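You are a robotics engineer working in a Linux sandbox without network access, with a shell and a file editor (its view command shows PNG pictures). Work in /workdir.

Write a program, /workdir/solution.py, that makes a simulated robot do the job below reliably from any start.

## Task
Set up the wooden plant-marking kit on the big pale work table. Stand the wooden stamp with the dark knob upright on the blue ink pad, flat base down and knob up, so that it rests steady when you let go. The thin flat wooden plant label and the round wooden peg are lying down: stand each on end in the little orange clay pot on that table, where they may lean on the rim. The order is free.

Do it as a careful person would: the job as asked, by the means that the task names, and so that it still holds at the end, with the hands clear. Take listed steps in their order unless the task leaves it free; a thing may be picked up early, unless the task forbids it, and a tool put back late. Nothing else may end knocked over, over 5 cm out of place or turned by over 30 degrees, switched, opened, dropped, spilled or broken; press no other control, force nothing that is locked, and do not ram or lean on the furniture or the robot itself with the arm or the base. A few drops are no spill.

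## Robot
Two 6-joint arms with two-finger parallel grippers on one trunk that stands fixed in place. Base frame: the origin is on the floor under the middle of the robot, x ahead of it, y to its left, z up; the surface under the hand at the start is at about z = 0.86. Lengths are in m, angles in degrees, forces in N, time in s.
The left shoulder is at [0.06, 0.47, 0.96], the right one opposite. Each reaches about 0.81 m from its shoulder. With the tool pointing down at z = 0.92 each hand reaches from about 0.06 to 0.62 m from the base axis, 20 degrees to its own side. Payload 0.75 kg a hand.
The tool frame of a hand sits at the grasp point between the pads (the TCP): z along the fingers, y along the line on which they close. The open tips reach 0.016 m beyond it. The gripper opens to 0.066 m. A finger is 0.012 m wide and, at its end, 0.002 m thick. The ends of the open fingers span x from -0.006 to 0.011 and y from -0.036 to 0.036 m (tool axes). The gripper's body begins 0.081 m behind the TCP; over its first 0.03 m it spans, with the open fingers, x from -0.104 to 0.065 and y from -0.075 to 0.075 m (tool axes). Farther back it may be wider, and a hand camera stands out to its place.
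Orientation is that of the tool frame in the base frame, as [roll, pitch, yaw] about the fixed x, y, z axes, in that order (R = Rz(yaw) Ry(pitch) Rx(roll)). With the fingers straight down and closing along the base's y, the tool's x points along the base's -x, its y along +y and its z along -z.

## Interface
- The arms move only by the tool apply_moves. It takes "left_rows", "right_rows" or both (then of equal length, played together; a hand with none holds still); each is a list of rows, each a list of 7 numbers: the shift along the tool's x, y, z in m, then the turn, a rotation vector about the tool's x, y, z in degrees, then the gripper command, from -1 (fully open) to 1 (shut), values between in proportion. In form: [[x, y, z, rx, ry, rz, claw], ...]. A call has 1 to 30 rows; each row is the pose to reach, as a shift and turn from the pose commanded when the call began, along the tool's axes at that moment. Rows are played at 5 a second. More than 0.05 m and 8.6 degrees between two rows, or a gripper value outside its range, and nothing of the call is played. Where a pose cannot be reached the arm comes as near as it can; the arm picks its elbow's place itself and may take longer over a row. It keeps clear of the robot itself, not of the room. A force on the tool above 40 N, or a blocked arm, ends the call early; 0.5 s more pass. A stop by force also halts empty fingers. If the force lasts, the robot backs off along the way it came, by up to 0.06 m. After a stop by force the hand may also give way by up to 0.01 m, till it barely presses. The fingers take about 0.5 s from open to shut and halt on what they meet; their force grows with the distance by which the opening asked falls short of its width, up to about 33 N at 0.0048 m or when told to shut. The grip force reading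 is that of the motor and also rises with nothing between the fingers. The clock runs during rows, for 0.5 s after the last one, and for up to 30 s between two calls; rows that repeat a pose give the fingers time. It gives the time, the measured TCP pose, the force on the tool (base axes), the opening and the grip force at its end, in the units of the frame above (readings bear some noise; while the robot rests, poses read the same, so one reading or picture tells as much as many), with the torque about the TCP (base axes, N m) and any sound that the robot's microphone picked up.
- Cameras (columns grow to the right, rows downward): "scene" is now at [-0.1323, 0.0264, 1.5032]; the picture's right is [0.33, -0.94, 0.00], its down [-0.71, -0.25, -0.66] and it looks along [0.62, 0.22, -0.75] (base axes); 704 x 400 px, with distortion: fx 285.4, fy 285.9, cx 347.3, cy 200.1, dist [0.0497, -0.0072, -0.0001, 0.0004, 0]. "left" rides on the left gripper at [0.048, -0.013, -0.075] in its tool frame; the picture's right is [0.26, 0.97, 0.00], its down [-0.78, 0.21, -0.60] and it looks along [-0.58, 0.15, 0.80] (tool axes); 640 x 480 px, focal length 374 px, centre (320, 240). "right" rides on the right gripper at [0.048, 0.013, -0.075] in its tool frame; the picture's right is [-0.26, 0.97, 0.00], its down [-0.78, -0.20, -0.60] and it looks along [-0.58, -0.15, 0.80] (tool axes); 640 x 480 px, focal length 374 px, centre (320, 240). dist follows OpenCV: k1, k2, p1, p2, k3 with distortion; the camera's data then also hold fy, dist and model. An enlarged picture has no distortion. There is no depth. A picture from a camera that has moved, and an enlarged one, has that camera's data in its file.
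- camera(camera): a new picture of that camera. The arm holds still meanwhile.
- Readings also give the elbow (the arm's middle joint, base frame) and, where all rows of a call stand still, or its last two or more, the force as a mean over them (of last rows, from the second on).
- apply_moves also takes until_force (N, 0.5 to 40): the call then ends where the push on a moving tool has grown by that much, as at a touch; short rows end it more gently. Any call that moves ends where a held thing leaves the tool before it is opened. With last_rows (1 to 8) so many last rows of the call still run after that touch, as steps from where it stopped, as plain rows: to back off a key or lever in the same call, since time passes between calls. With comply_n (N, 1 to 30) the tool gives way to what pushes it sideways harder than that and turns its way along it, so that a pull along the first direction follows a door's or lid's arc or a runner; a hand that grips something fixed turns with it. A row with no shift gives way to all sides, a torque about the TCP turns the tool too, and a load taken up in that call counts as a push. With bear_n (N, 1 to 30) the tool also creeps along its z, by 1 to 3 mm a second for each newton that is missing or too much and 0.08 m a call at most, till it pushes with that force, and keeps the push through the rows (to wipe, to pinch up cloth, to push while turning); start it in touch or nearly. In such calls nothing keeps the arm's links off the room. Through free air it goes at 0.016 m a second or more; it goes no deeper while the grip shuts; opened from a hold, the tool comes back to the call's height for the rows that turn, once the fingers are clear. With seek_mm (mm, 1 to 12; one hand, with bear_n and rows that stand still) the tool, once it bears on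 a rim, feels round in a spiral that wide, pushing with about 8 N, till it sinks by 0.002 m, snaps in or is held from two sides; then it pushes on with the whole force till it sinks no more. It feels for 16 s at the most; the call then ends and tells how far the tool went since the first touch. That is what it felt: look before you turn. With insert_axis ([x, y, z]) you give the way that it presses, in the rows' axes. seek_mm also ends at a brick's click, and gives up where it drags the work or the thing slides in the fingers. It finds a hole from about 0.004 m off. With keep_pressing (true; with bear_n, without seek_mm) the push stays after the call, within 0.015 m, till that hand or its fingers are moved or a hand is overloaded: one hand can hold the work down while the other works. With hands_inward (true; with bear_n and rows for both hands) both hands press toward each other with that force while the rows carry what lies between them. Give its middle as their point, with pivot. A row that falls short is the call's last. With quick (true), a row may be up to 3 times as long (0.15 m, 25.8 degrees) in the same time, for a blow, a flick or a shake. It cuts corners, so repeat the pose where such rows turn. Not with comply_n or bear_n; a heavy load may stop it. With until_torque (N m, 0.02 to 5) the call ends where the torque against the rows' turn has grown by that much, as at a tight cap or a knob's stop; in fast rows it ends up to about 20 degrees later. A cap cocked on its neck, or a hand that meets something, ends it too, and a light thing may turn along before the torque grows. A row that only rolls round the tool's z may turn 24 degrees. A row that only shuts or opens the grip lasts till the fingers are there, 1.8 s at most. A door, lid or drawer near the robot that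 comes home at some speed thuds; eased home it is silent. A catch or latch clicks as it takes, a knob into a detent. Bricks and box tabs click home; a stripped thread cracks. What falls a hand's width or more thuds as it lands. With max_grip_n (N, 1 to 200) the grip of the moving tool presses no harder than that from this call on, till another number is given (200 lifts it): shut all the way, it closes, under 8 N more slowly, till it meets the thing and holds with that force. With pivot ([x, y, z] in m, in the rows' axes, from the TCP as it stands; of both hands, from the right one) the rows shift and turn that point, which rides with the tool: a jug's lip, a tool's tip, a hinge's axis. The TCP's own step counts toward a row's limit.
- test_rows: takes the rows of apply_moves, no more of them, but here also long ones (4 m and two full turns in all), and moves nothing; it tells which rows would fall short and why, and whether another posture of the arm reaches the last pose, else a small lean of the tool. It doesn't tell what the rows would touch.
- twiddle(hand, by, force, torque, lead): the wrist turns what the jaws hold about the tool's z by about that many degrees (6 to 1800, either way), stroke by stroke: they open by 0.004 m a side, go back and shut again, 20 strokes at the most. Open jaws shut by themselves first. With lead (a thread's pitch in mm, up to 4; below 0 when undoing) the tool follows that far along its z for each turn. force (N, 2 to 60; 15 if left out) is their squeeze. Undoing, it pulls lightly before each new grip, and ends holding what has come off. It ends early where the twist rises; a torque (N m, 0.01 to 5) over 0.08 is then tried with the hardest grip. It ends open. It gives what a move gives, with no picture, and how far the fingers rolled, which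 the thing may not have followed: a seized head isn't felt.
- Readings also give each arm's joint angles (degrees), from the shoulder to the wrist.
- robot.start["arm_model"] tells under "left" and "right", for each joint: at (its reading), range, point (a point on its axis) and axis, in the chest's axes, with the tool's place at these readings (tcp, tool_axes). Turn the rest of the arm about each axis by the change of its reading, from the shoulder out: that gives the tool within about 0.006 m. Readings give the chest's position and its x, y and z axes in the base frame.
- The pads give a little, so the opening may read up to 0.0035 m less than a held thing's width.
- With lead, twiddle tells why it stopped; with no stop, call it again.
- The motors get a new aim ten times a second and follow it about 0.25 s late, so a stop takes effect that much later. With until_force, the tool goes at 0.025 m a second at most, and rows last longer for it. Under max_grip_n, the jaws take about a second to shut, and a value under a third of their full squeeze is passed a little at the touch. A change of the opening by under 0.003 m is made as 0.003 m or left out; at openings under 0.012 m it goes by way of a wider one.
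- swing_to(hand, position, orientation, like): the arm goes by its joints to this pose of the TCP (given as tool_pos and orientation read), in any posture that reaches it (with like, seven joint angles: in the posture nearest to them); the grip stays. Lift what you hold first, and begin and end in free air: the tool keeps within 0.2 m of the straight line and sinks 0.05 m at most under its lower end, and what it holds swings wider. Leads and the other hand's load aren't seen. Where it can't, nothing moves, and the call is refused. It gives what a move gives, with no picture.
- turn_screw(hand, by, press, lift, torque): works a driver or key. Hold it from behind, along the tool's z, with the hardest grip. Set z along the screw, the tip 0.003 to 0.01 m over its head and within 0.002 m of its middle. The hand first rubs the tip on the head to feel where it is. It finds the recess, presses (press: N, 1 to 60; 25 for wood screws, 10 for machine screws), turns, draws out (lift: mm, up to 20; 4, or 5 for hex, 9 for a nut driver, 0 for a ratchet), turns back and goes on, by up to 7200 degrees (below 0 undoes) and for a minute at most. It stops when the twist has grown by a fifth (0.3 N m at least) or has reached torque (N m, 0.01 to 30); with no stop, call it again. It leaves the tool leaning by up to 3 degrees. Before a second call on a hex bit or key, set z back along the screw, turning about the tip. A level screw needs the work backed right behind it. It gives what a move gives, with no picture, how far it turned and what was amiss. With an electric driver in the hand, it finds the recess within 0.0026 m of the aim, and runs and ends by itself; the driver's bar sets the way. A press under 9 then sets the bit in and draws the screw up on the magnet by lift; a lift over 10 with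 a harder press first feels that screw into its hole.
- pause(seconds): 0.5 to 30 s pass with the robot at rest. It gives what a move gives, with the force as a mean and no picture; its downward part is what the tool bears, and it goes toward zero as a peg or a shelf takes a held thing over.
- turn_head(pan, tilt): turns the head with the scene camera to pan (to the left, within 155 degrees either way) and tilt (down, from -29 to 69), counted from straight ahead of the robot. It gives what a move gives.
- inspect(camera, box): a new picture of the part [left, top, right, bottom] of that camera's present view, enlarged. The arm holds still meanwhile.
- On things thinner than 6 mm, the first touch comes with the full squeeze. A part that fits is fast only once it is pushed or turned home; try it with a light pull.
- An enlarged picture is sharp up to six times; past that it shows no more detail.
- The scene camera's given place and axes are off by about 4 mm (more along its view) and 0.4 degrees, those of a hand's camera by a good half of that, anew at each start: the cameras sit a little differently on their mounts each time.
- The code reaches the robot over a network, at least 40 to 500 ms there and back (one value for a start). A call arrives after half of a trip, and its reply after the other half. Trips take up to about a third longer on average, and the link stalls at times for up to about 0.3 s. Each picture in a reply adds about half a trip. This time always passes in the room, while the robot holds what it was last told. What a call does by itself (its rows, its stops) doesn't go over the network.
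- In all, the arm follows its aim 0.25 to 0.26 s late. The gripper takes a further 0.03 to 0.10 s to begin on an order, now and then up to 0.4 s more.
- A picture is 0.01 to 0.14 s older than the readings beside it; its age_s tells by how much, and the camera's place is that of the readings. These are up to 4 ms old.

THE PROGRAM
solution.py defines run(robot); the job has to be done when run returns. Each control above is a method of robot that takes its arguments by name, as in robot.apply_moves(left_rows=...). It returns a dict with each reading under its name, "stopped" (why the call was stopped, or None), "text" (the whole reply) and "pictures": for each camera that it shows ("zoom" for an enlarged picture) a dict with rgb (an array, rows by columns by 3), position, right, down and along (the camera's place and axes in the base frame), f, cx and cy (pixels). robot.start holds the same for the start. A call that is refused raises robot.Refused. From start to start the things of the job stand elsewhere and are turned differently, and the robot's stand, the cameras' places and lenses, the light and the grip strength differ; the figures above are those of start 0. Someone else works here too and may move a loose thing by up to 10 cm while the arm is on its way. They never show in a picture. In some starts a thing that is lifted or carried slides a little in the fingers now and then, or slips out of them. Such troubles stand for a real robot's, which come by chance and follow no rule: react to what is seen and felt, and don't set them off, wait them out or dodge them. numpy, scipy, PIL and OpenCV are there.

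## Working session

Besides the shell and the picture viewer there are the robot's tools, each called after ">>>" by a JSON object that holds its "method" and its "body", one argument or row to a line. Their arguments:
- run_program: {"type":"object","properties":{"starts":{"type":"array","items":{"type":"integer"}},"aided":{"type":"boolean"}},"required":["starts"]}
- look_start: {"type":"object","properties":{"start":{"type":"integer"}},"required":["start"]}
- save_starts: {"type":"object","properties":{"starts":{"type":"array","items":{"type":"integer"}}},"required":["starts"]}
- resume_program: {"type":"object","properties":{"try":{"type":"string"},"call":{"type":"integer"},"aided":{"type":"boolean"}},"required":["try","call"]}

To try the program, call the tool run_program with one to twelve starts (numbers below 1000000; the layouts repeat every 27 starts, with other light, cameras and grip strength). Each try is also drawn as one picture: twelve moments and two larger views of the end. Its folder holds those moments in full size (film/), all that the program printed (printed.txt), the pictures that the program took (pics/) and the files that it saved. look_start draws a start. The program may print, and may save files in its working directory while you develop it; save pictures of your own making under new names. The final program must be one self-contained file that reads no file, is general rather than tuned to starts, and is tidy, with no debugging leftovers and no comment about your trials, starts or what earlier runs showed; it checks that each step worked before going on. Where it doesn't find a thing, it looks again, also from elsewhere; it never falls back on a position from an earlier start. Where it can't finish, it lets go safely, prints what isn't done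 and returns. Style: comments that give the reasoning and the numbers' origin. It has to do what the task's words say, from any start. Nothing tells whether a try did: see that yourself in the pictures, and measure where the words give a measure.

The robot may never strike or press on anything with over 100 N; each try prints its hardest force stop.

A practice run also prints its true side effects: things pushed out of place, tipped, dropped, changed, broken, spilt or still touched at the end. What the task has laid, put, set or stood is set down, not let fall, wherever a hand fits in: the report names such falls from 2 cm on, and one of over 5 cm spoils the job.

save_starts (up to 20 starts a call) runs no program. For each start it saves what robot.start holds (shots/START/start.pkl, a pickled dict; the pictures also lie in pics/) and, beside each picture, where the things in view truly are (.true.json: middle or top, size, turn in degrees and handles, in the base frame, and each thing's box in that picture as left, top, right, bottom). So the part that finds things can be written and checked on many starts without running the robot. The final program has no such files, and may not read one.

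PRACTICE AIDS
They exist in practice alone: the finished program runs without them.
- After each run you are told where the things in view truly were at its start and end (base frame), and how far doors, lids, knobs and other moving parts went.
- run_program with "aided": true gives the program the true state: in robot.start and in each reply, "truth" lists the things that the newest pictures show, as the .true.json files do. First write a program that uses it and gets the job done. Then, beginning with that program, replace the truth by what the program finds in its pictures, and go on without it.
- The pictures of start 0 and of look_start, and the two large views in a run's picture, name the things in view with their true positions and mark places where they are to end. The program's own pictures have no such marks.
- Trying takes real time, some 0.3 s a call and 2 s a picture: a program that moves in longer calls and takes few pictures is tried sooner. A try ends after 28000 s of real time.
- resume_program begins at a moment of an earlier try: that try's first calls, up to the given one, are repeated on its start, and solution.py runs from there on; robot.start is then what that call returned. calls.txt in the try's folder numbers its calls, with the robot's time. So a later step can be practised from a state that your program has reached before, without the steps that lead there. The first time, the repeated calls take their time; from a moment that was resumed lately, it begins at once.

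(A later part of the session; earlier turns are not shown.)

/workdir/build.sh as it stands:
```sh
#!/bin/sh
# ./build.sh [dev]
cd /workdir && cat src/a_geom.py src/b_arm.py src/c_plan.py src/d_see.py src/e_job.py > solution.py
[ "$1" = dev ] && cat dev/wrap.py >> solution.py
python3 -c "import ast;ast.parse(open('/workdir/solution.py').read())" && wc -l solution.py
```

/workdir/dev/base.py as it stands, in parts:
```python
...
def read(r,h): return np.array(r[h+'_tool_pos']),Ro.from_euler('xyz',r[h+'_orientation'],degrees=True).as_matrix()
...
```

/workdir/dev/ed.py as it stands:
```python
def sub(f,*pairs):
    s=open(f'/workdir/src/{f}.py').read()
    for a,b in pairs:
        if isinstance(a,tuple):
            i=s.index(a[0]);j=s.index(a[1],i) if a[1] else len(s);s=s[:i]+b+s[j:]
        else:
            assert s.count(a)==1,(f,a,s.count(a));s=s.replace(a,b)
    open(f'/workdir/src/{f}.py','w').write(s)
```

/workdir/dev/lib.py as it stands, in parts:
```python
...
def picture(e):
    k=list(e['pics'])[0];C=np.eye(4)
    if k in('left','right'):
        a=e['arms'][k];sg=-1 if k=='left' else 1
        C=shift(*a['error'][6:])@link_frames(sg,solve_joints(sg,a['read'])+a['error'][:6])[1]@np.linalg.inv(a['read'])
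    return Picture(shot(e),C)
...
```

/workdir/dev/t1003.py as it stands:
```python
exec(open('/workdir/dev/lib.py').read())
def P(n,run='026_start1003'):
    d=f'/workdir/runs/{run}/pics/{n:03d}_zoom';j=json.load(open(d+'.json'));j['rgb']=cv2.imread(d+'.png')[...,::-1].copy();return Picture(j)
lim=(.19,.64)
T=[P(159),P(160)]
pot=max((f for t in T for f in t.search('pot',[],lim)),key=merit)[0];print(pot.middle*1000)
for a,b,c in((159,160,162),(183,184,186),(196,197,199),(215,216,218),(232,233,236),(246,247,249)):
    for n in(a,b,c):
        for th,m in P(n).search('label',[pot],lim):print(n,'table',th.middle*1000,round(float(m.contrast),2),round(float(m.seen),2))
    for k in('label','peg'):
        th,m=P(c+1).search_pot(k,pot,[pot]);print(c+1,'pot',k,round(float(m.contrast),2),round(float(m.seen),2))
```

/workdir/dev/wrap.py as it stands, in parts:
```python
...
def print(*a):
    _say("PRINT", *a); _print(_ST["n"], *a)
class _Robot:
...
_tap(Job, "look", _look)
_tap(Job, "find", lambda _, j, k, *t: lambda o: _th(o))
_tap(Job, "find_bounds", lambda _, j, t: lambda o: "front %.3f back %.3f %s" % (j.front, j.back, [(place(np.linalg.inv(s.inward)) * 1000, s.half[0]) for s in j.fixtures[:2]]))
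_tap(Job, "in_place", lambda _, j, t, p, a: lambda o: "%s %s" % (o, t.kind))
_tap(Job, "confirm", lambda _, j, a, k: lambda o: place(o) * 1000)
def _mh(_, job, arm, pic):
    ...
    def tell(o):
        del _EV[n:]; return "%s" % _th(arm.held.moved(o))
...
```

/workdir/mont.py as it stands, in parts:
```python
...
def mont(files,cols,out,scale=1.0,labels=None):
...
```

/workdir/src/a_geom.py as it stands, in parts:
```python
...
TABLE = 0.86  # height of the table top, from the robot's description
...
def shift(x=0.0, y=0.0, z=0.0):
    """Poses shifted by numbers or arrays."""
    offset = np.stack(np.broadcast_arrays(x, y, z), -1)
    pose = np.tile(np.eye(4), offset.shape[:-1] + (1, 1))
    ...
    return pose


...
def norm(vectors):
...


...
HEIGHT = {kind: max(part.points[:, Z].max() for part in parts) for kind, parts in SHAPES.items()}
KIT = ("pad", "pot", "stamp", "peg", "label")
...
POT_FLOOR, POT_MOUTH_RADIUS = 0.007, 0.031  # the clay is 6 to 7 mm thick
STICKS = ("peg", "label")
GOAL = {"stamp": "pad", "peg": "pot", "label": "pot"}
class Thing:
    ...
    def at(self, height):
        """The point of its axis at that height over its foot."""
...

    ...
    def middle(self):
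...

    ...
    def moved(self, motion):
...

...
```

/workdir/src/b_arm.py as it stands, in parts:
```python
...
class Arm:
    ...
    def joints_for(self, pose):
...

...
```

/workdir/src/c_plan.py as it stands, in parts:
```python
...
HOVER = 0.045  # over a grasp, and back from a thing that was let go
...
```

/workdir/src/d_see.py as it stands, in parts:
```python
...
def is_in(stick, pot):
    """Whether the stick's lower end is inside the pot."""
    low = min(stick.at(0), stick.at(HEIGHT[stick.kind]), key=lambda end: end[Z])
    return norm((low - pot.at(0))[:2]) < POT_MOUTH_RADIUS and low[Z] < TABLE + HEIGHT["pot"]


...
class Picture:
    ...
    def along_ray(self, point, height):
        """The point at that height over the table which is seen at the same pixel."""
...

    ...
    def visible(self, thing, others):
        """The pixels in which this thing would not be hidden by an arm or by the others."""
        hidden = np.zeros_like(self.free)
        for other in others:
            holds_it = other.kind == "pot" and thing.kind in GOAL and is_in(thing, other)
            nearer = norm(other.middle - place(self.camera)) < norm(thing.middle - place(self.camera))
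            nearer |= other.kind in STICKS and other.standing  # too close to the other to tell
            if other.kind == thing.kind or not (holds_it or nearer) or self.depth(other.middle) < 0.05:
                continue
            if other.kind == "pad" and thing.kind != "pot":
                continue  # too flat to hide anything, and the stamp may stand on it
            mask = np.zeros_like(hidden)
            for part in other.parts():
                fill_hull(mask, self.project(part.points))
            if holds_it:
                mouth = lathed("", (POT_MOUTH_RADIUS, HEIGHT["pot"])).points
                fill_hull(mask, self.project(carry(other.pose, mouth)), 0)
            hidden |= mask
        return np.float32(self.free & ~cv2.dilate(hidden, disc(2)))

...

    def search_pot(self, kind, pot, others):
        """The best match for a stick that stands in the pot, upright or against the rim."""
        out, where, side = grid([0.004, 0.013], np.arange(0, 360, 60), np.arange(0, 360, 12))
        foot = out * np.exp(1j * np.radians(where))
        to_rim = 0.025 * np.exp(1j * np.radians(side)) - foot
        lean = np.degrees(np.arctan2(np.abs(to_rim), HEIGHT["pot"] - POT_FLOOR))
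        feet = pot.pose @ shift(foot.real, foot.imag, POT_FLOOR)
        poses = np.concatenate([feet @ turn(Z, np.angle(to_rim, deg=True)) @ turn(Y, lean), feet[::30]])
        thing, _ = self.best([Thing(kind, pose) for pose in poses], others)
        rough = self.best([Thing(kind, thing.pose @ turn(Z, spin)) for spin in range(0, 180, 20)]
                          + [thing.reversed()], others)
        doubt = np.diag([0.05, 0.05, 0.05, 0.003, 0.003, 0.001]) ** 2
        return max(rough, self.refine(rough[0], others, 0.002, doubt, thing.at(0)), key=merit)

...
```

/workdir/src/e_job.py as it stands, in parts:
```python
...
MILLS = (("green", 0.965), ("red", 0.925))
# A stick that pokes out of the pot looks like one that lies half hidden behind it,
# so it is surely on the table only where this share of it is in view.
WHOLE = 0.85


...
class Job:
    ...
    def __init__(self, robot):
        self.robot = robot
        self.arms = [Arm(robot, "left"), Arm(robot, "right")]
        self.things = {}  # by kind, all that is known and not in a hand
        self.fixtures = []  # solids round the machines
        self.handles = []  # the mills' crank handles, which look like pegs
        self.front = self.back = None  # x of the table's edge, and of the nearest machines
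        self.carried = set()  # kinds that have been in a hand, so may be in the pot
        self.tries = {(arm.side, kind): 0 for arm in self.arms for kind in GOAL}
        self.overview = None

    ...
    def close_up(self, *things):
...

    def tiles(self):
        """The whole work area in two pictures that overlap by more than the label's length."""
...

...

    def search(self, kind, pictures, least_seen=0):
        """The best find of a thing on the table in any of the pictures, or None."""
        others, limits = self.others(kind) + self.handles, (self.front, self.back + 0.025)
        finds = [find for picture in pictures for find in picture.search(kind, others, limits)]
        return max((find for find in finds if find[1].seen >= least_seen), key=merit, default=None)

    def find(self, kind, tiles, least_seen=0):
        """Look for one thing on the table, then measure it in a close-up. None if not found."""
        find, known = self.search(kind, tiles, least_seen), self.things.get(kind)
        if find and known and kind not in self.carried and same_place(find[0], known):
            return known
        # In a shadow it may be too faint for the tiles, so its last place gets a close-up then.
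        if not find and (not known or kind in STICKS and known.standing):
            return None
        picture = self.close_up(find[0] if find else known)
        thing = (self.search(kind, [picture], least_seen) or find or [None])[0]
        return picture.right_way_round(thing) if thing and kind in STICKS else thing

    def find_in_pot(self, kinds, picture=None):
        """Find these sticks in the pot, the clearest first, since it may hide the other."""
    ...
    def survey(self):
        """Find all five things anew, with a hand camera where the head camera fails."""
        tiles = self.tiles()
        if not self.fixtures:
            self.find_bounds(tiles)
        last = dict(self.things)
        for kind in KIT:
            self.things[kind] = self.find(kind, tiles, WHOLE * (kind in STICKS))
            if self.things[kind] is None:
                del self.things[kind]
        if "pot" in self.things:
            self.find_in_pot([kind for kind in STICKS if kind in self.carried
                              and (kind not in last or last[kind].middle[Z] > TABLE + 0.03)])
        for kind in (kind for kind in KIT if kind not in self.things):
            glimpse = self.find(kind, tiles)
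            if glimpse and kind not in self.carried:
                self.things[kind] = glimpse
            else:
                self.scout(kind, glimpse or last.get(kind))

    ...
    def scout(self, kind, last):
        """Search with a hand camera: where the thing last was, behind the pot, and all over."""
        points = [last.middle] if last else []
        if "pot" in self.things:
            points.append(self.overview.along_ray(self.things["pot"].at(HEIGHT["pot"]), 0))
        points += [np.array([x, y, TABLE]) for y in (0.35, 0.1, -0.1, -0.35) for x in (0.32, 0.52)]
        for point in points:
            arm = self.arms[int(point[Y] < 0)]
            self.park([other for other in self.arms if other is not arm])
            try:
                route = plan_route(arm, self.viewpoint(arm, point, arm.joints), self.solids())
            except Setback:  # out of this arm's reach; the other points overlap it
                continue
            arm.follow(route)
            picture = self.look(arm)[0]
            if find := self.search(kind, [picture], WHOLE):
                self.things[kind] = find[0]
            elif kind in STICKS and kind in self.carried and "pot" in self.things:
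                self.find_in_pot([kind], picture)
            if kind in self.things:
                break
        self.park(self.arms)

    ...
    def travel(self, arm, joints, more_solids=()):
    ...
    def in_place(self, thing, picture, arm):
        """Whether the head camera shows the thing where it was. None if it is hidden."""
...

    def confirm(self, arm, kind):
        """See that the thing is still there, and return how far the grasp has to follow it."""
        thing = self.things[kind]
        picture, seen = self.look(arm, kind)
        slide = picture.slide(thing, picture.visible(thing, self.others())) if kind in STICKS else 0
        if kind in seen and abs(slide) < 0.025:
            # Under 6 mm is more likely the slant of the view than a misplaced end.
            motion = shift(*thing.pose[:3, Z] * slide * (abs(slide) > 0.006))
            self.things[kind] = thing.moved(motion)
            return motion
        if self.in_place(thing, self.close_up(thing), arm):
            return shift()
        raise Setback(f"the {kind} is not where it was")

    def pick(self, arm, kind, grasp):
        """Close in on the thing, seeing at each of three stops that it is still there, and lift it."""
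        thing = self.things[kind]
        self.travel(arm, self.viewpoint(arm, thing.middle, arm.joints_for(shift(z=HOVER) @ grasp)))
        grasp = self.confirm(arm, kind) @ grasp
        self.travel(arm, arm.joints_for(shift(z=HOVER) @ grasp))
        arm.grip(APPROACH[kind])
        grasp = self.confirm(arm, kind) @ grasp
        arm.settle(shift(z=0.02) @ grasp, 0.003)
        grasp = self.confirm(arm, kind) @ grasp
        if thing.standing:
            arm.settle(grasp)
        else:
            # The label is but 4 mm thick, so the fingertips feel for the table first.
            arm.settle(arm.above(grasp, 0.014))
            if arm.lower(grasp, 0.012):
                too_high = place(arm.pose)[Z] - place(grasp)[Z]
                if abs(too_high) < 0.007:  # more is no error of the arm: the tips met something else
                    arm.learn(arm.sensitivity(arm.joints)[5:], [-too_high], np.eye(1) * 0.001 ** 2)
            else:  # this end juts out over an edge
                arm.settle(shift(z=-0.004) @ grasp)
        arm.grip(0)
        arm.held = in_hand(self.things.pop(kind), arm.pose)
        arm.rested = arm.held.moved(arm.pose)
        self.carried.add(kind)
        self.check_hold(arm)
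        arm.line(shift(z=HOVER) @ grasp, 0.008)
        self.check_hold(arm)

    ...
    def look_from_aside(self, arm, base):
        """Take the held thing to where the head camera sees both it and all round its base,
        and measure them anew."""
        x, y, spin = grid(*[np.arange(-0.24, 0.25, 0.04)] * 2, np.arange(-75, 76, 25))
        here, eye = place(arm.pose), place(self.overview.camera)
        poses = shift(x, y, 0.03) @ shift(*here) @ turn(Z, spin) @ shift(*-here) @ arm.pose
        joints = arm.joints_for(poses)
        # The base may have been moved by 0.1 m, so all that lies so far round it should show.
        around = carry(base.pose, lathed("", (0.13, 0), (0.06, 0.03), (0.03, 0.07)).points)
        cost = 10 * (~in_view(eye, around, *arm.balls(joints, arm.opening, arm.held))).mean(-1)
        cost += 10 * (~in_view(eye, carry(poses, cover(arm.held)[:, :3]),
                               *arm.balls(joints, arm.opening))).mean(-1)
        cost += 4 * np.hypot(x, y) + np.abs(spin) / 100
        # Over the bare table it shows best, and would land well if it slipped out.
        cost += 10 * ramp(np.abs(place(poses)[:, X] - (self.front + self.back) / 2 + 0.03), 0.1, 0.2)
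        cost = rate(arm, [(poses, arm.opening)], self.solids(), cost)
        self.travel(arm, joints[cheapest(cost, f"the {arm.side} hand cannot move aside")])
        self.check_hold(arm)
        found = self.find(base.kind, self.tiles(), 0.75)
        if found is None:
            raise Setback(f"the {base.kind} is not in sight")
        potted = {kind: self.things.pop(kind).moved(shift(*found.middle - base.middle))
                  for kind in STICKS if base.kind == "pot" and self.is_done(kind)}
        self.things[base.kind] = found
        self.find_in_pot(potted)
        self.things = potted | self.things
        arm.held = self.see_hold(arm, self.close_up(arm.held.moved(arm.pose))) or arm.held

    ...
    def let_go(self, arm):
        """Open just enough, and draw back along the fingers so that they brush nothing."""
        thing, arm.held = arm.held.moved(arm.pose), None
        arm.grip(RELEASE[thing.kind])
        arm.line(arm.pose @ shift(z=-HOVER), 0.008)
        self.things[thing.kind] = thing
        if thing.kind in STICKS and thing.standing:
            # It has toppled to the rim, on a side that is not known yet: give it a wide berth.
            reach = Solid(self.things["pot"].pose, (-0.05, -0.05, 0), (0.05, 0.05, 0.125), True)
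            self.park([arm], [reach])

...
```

```bash
cd /workdir && cat > /tmp/e.py <<'E'
exec(open('dev/ed.py').read())
sub('d_see',
('''    def search_pot(self, kind, pot, others):
''','''    def points_into(self, stick, pot):
        """Whether a lying stick's line runs on into the pot's mouth in this picture. One that
        pokes out of the pot shows just so, only shorter by up to 50 mm."""
        line = [self.along_ray(stick.at(height), HEIGHT["pot"])
                for height in np.arange(-0.05, HEIGHT[stick.kind] + 0.05, 0.005)]
        return norm((line - pot.at(0))[:, :2]).min() < POT_MOUTH_RADIUS

    def search_pot(self, kind, pot, others):
'''))
sub('e_job',
('''# A stick that pokes out of the pot looks like one that lies half hidden behind it,
# so it is surely on the table only where this share of it is in view.
WHOLE = 0.85
''','''WHOLE = 0.8  # share of a thing in view from which on its place is beyond doubt
'''),
(('    def search(self, kind, pictures, least_seen=0):','        if find and known and kind not in'),
'''    def search(self, kind, pictures, strict=False):
        """The best find of a thing on the table in any of the pictures, or None.
        If strict, it must be well in view, and not be mistakable for a stick in the pot."""
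        others, limits = self.others(kind) + self.handles, (self.front, self.back + 0.025)
        pot = kind in STICKS and kind in self.carried and self.things.get("pot")
        finds = [(thing, match) for picture in pictures
                 for thing, match in picture.search(kind, others, limits)
                 if not (strict and (match.seen < WHOLE or pot and picture.points_into(thing, pot)))]
        return max(finds, key=merit, default=None)

    def find(self, kind, tiles, strict=False):
        """Look for one thing on the table, then measure it in a close-up. None if not found."""
        find, known = self.search(kind, tiles, strict), self.things.get(kind)
'''),
('(self.search(kind, [picture], least_seen) or find','(self.search(kind, [picture], strict) or find'),
('self.find(kind, tiles, WHOLE * (kind in STICKS))','self.find(kind, tiles, strict=kind in STICKS)'),
('''            self.find_in_pot([kind for kind in STICKS if kind in self.carried
                              and (kind not in last or last[kind].middle[Z] > TABLE + 0.03)])
''','''            # A stick is believed to be in the pot if it was put there, or if it was lost on the
            # way and nothing like it shows on the table. Else it takes a look from elsewhere.
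            missing = [kind for kind in STICKS if kind in self.carried and kind not in self.things]
            self.find_in_pot([kind for kind in missing if (
                last[kind].standing if kind in last else not self.search(kind, tiles))])
'''),
('self.search(kind, [picture], WHOLE)','self.search(kind, [picture], strict=True)'),
('self.find(base.kind, self.tiles(), 0.75)','self.find(base.kind, self.tiles(), strict=True)'),
('''    def confirm(self, arm, kind):
''','''    def confirm(self, arm, kind, by_hand=False):
'''),
('''        if self.in_place(thing, self.close_up(thing), arm):
''','''        if not by_hand and self.in_place(thing, self.close_up(thing), arm):
'''),
('''        grasp = self.confirm(arm, kind) @ grasp
        self.travel(arm, arm.joints_for(shift(z=HOVER) @ grasp))
''','''        # What was carried may rest on anything, and only a second camera tells its height.
        grasp = self.confirm(arm, kind, by_hand=kind in self.carried) @ grasp
        self.travel(arm, arm.joints_for(shift(z=HOVER) @ grasp))
'''))
E
python3 /tmp/e.py; sed -n '/def search(self, kind, pictures/,/# The hand cameras/p' src/e_job.py
```

```text
    def search(self, kind, pictures, strict=False):
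        """The best find of a thing on the table in any of the pictures, or None.
        If strict, it must be well in view, and not be mistakable for a stick in the pot."""
        others, limits = self.others(kind) + self.handles, (self.front, self.back + 0.025)
        pot = kind in STICKS and kind in self.carried and self.things.get("pot")
        finds = [(thing, match) for picture in pictures
                 for thing, match in picture.search(kind, others, limits)
                 if not (strict and (match.seen < WHOLE or pot and picture.points_into(thing, pot)))]
        return max(finds, key=merit, default=None)

    def find(self, kind, tiles, strict=False):
        """Look for one thing on the table, then measure it in a close-up. None if not found."""
        find, known = self.search(kind, tiles, strict), self.things.get(kind)
        if find and known and kind not in self.carried and same_place(find[0], known):
            return known
        # In a shadow it may be too faint for the tiles, so its last place gets a close-up then.
        if not find and (not known or kind in STICKS and known.standing):
            return None
        picture = self.close_up(find[0] if find else known)
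        thing = (self.search(kind, [picture], strict) or find or [None])[0]
        return picture.right_way_round(thing) if thing and kind in STICKS else thing

    def find_in_pot(self, kinds, picture=None):
        """Find these sticks in the pot, the clearest first, since it may hide the other."""
        while kinds := [kind for kind in kinds if kind not in self.things]:
            picture = picture or self.close_up(Thing("label", self.things["pot"].pose))
            thing, match = max((picture.search_pot(kind, self.things["pot"], self.others())
                                for kind in kinds), key=lambda find: find[1].contrast)
            if match.contrast < FAINT:
                return
            self.things[thing.kind] = thing

    def survey(self):
        """Find all five things anew, with a hand camera where the head camera fails."""
        tiles = self.tiles()
        if not self.fixtures:
            self.find_bounds(tiles)
        last = dict(self.things)
        for kind in KIT:
            self.things[kind] = self.find(kind, tiles, strict=kind in STICKS)
            if self.things[kind] is None:
                del self.things[kind]
        if "pot" in self.things:
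            # A stick is believed to be in the pot if it was put there, or if it was lost on the
            # way and nothing like it shows on the table. Else it takes a look from elsewhere.
            missing = [kind for kind in STICKS if kind in self.carried and kind not in self.things]
            self.find_in_pot([kind for kind in missing if (
                last[kind].standing if kind in last else not self.search(kind, tiles))])
        for kind in (kind for kind in KIT if kind not in self.things):
            glimpse = self.find(kind, tiles)
            if glimpse and kind not in self.carried:
                self.things[kind] = glimpse
            else:
                self.scout(kind, glimpse or last.get(kind))

    # The hand cameras.
```

```bash
cd /workdir && cat > /tmp/e.py <<'E'
exec(open('dev/ed.py').read())
sub('e_job',
('WHOLE = 0.8  #','WHOLE = 0.75  #'),
('''        self.carried = set()  # kinds that have been in a hand, so may be in the pot
''','''        self.carried = set()  # kinds that have been in a hand, so may be anywhere
        self.potted = set()  # sticks that are more likely in the pot than behind it
'''),
('pot = kind in STICKS and kind in self.carried and self.things.get("pot")','pot = kind in self.potted and self.things.get("pot")'),
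(('            # A stick is believed to be in the pot if','        for kind in (kind for kind in KIT if kind not in self.things):'),
'''            self.find_in_pot(sorted(self.potted))
'''),
('''            self.things[thing.kind] = thing

    def survey''','''            self.things[thing.kind] = thing
            self.potted.add(thing.kind)

    def survey'''),
('''        """See that the thing is still there, and return how far the grasp has to follow it."""
''','''        """See that the thing is still there, and return how far the grasp has to follow it.
        Unless by_hand, the head camera's word will do where the hand camera cannot tell."""
'''),
('''        if not by_hand and self.in_place(thing, self.close_up(thing), arm):
            return shift()
''','''        if not by_hand and self.in_place(thing, self.close_up(thing), arm):
            return shift()
        if by_hand and kind in STICKS:  # the head camera may have mistaken one that pokes out
            self.potted.add(kind)
'''),
('''        self.carried.add(kind)
''','''        self.carried.add(kind)
        self.potted.discard(kind)
'''),
('''        if thing.kind in STICKS and thing.standing:
            # It has toppled''','''        if thing.kind in STICKS and thing.standing:
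            self.potted.add(thing.kind)
            # It has toppled'''),
('''        potted = {kind: self.things.pop(kind).moved(shift(*found.middle - base.middle))
''','''        inside = {kind: self.things.pop(kind).moved(shift(*found.middle - base.middle))
'''),
('''        self.find_in_pot(potted)
        self.things = potted | self.things
''','''        self.find_in_pot(inside)
        self.things = inside | self.things
'''))
E
python3 /tmp/e.py; ./build.sh dev; sed -i 's/_tap(Job, "confirm", lambda _, j, a, k:/_tap(Job, "confirm", lambda _, j, a, k, **kw:/; s/_tap(Job, "find", lambda _, j, k, \*t:/_tap(Job, "find", lambda _, j, k, *t, **kw:/' dev/wrap.py; ./build.sh dev
cat >> dev/t1003.py <<'E'
print('---')
for n in(159,160,162,183,186,218):
    for th,m in P(n).search('label',[pot],lim):print(n,round(float(m.seen),2),P(n).points_into(th,pot))
E
python3 dev/t1003.py | sed -n '/---/,$p' | tr '\n' ';'; echo; grep -c . runs/026_start1002/calls.txt; ls runs/026_start1002/pics | grep png | tr '\n' ' '
```

```text
1740 solution.py
1740 solution.py
---;159 0.87 True;160 0.88 True;162 0.55 True;162 0.92 True;162 0.57 True;183 0.88 True;186 0.52 True;186 0.92 True;186 0.53 True;218 0.53 True;218 0.54 True;
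183
000_left.png 000_right.png 000_scene.png 005_scene.png 006_zoom.png 007_zoom.png 008_zoom.png 009_zoom.png 010_zoom.png 011_zoom.png 012_zoom.png 014_zoom.png 015_zoom.png 019_left.png 023_left.png 025_left.png 031_left.png 032_zoom.png 038_zoom.png 051_zoom.png 052_zoom.png 053_zoom.png 057_left.png 061_left.png 063_left.png 077_left.png 078_zoom.png 081_zoom.png 082_zoom.png 083_zoom.png 086_left.png 087_zoom.png 091_zoom.png 105_zoom.png 106_zoom.png 107_zoom.png 108_zoom.png 111_left.png 112_zoom.png 114_zoom.png 115_zoom.png 116_zoom.png 118_zoom.png 122_left.png 123_zoom.png 126_left.png 127_zoom.png 130_left.png 131_zoom.png 150_zoom.png 151_zoom.png 152_zoom.png 153_zoom.png 158_left.png 162_left.png 164_left.png 185_left.png 186_zoom.png 188_left.png 189_zoom.png 193_zoom.png 207_zoom.png 208_zoom.png 209_zoom.png 210_zoom.png 211_zoom.png 213_left.png 
```

```bash
cd /workdir && python3 - <<'E'
import sys;sys.path.insert(0,'/workdir');from mont import mont
import cv2
ns=['091_zoom','106_zoom','108_zoom','111_left','112_zoom','118_zoom','122_left','130_left','131_zoom','152_zoom','153_zoom','211_zoom']
mont([cv2.imread(f'/workdir/runs/026_start1002/pics/{n}.png') for n in ns],4,'/workdir/v/a.png',.5,ns)
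E
```

```text
(no output)
```

View /workdir/v/a.png

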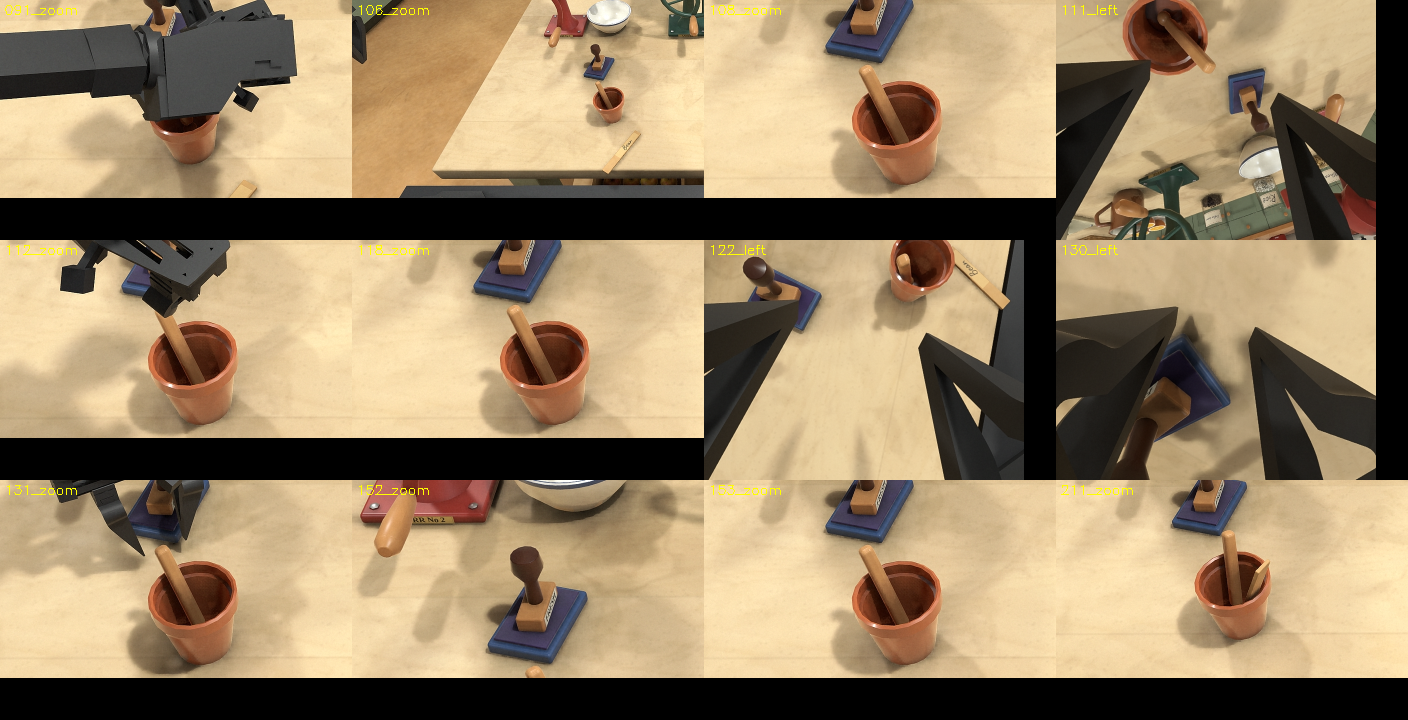

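```bash
cd /workdir && cat > dev/t1002.py <<'E'
exec(open('/workdir/dev/t1003.py').read().split('lim=')[0])
lim=(.19,.64);r='026_start1002'
pot=max((f for n in(105,106) for f in P(n,r).search('pot',[],lim)),key=merit)[0];print(pot.middle*1000)
for n in(105,106,108,114,115,118):
    for th,m in P(n,r).search('peg',[pot],lim):print(n,th.middle*1000,round(float(m.contrast),2),round(float(m.seen),2),'in',is_in(th,pot),'points',P(n,r).points_into(th,pot))
E
python3 dev/t1002.py; cat > /tmp/e.py <<'E'
exec(open('dev/ed.py').read())
sub('d_see',
('''    """Whether the stick's lower end is inside the pot."""
    low = min(stick.at(0), stick.at(HEIGHT[stick.kind]), key=lambda end: end[Z])
    return norm((low - pot.at(0))[:2]) < POT_MOUTH_RADIUS and low[Z] < TABLE + HEIGHT["pot"]
''','''    """Whether the stick's lower end is inside the pot and its upper end out of it."""
    low, high = sorted([stick.at(0), stick.at(HEIGHT[stick.kind])], key=lambda end: end[Z])
    return norm((low - pot.at(0))[:2]) < POT_MOUTH_RADIUS and low[Z] < TABLE + HEIGHT["pot"] < high[Z]
'''),
('other.kind == "pot" and thing.kind in GOAL and is_in','other.kind == "pot" and thing.kind in STICKS and is_in'))
E
python3 /tmp/e.py; echo after; python3 dev/t1002.py; ./build.sh dev
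```

```text
[350.74 164.97 894.  ]
106 [414.88 197.75 867.  ] 0.68 0.85 in True points True
108 [415.32 197.87 867.  ] 0.74 0.91 in True points True
108 [415.58 196.48 867.  ] 0.7 0.26 in True points True
115 [415.15 197.75 867.  ] 0.67 0.85 in True points True
118 [415.41 197.84 867.  ] 0.74 0.91 in True points True
118 [415.41 196.94 867.  ] 0.77 0.27 in True points True
after
[350.74 164.97 894.  ]
108 [414.37 197.99 867.  ] 0.78 0.27 in False points True
108 [415.58 196.48 867.  ] 0.7 0.26 in False points True
118 [414.4  198.07 867.  ] 0.77 0.26 in False points True
118 [415.41 196.94 867.  ] 0.77 0.27 in False points True
1740 solution.py
```

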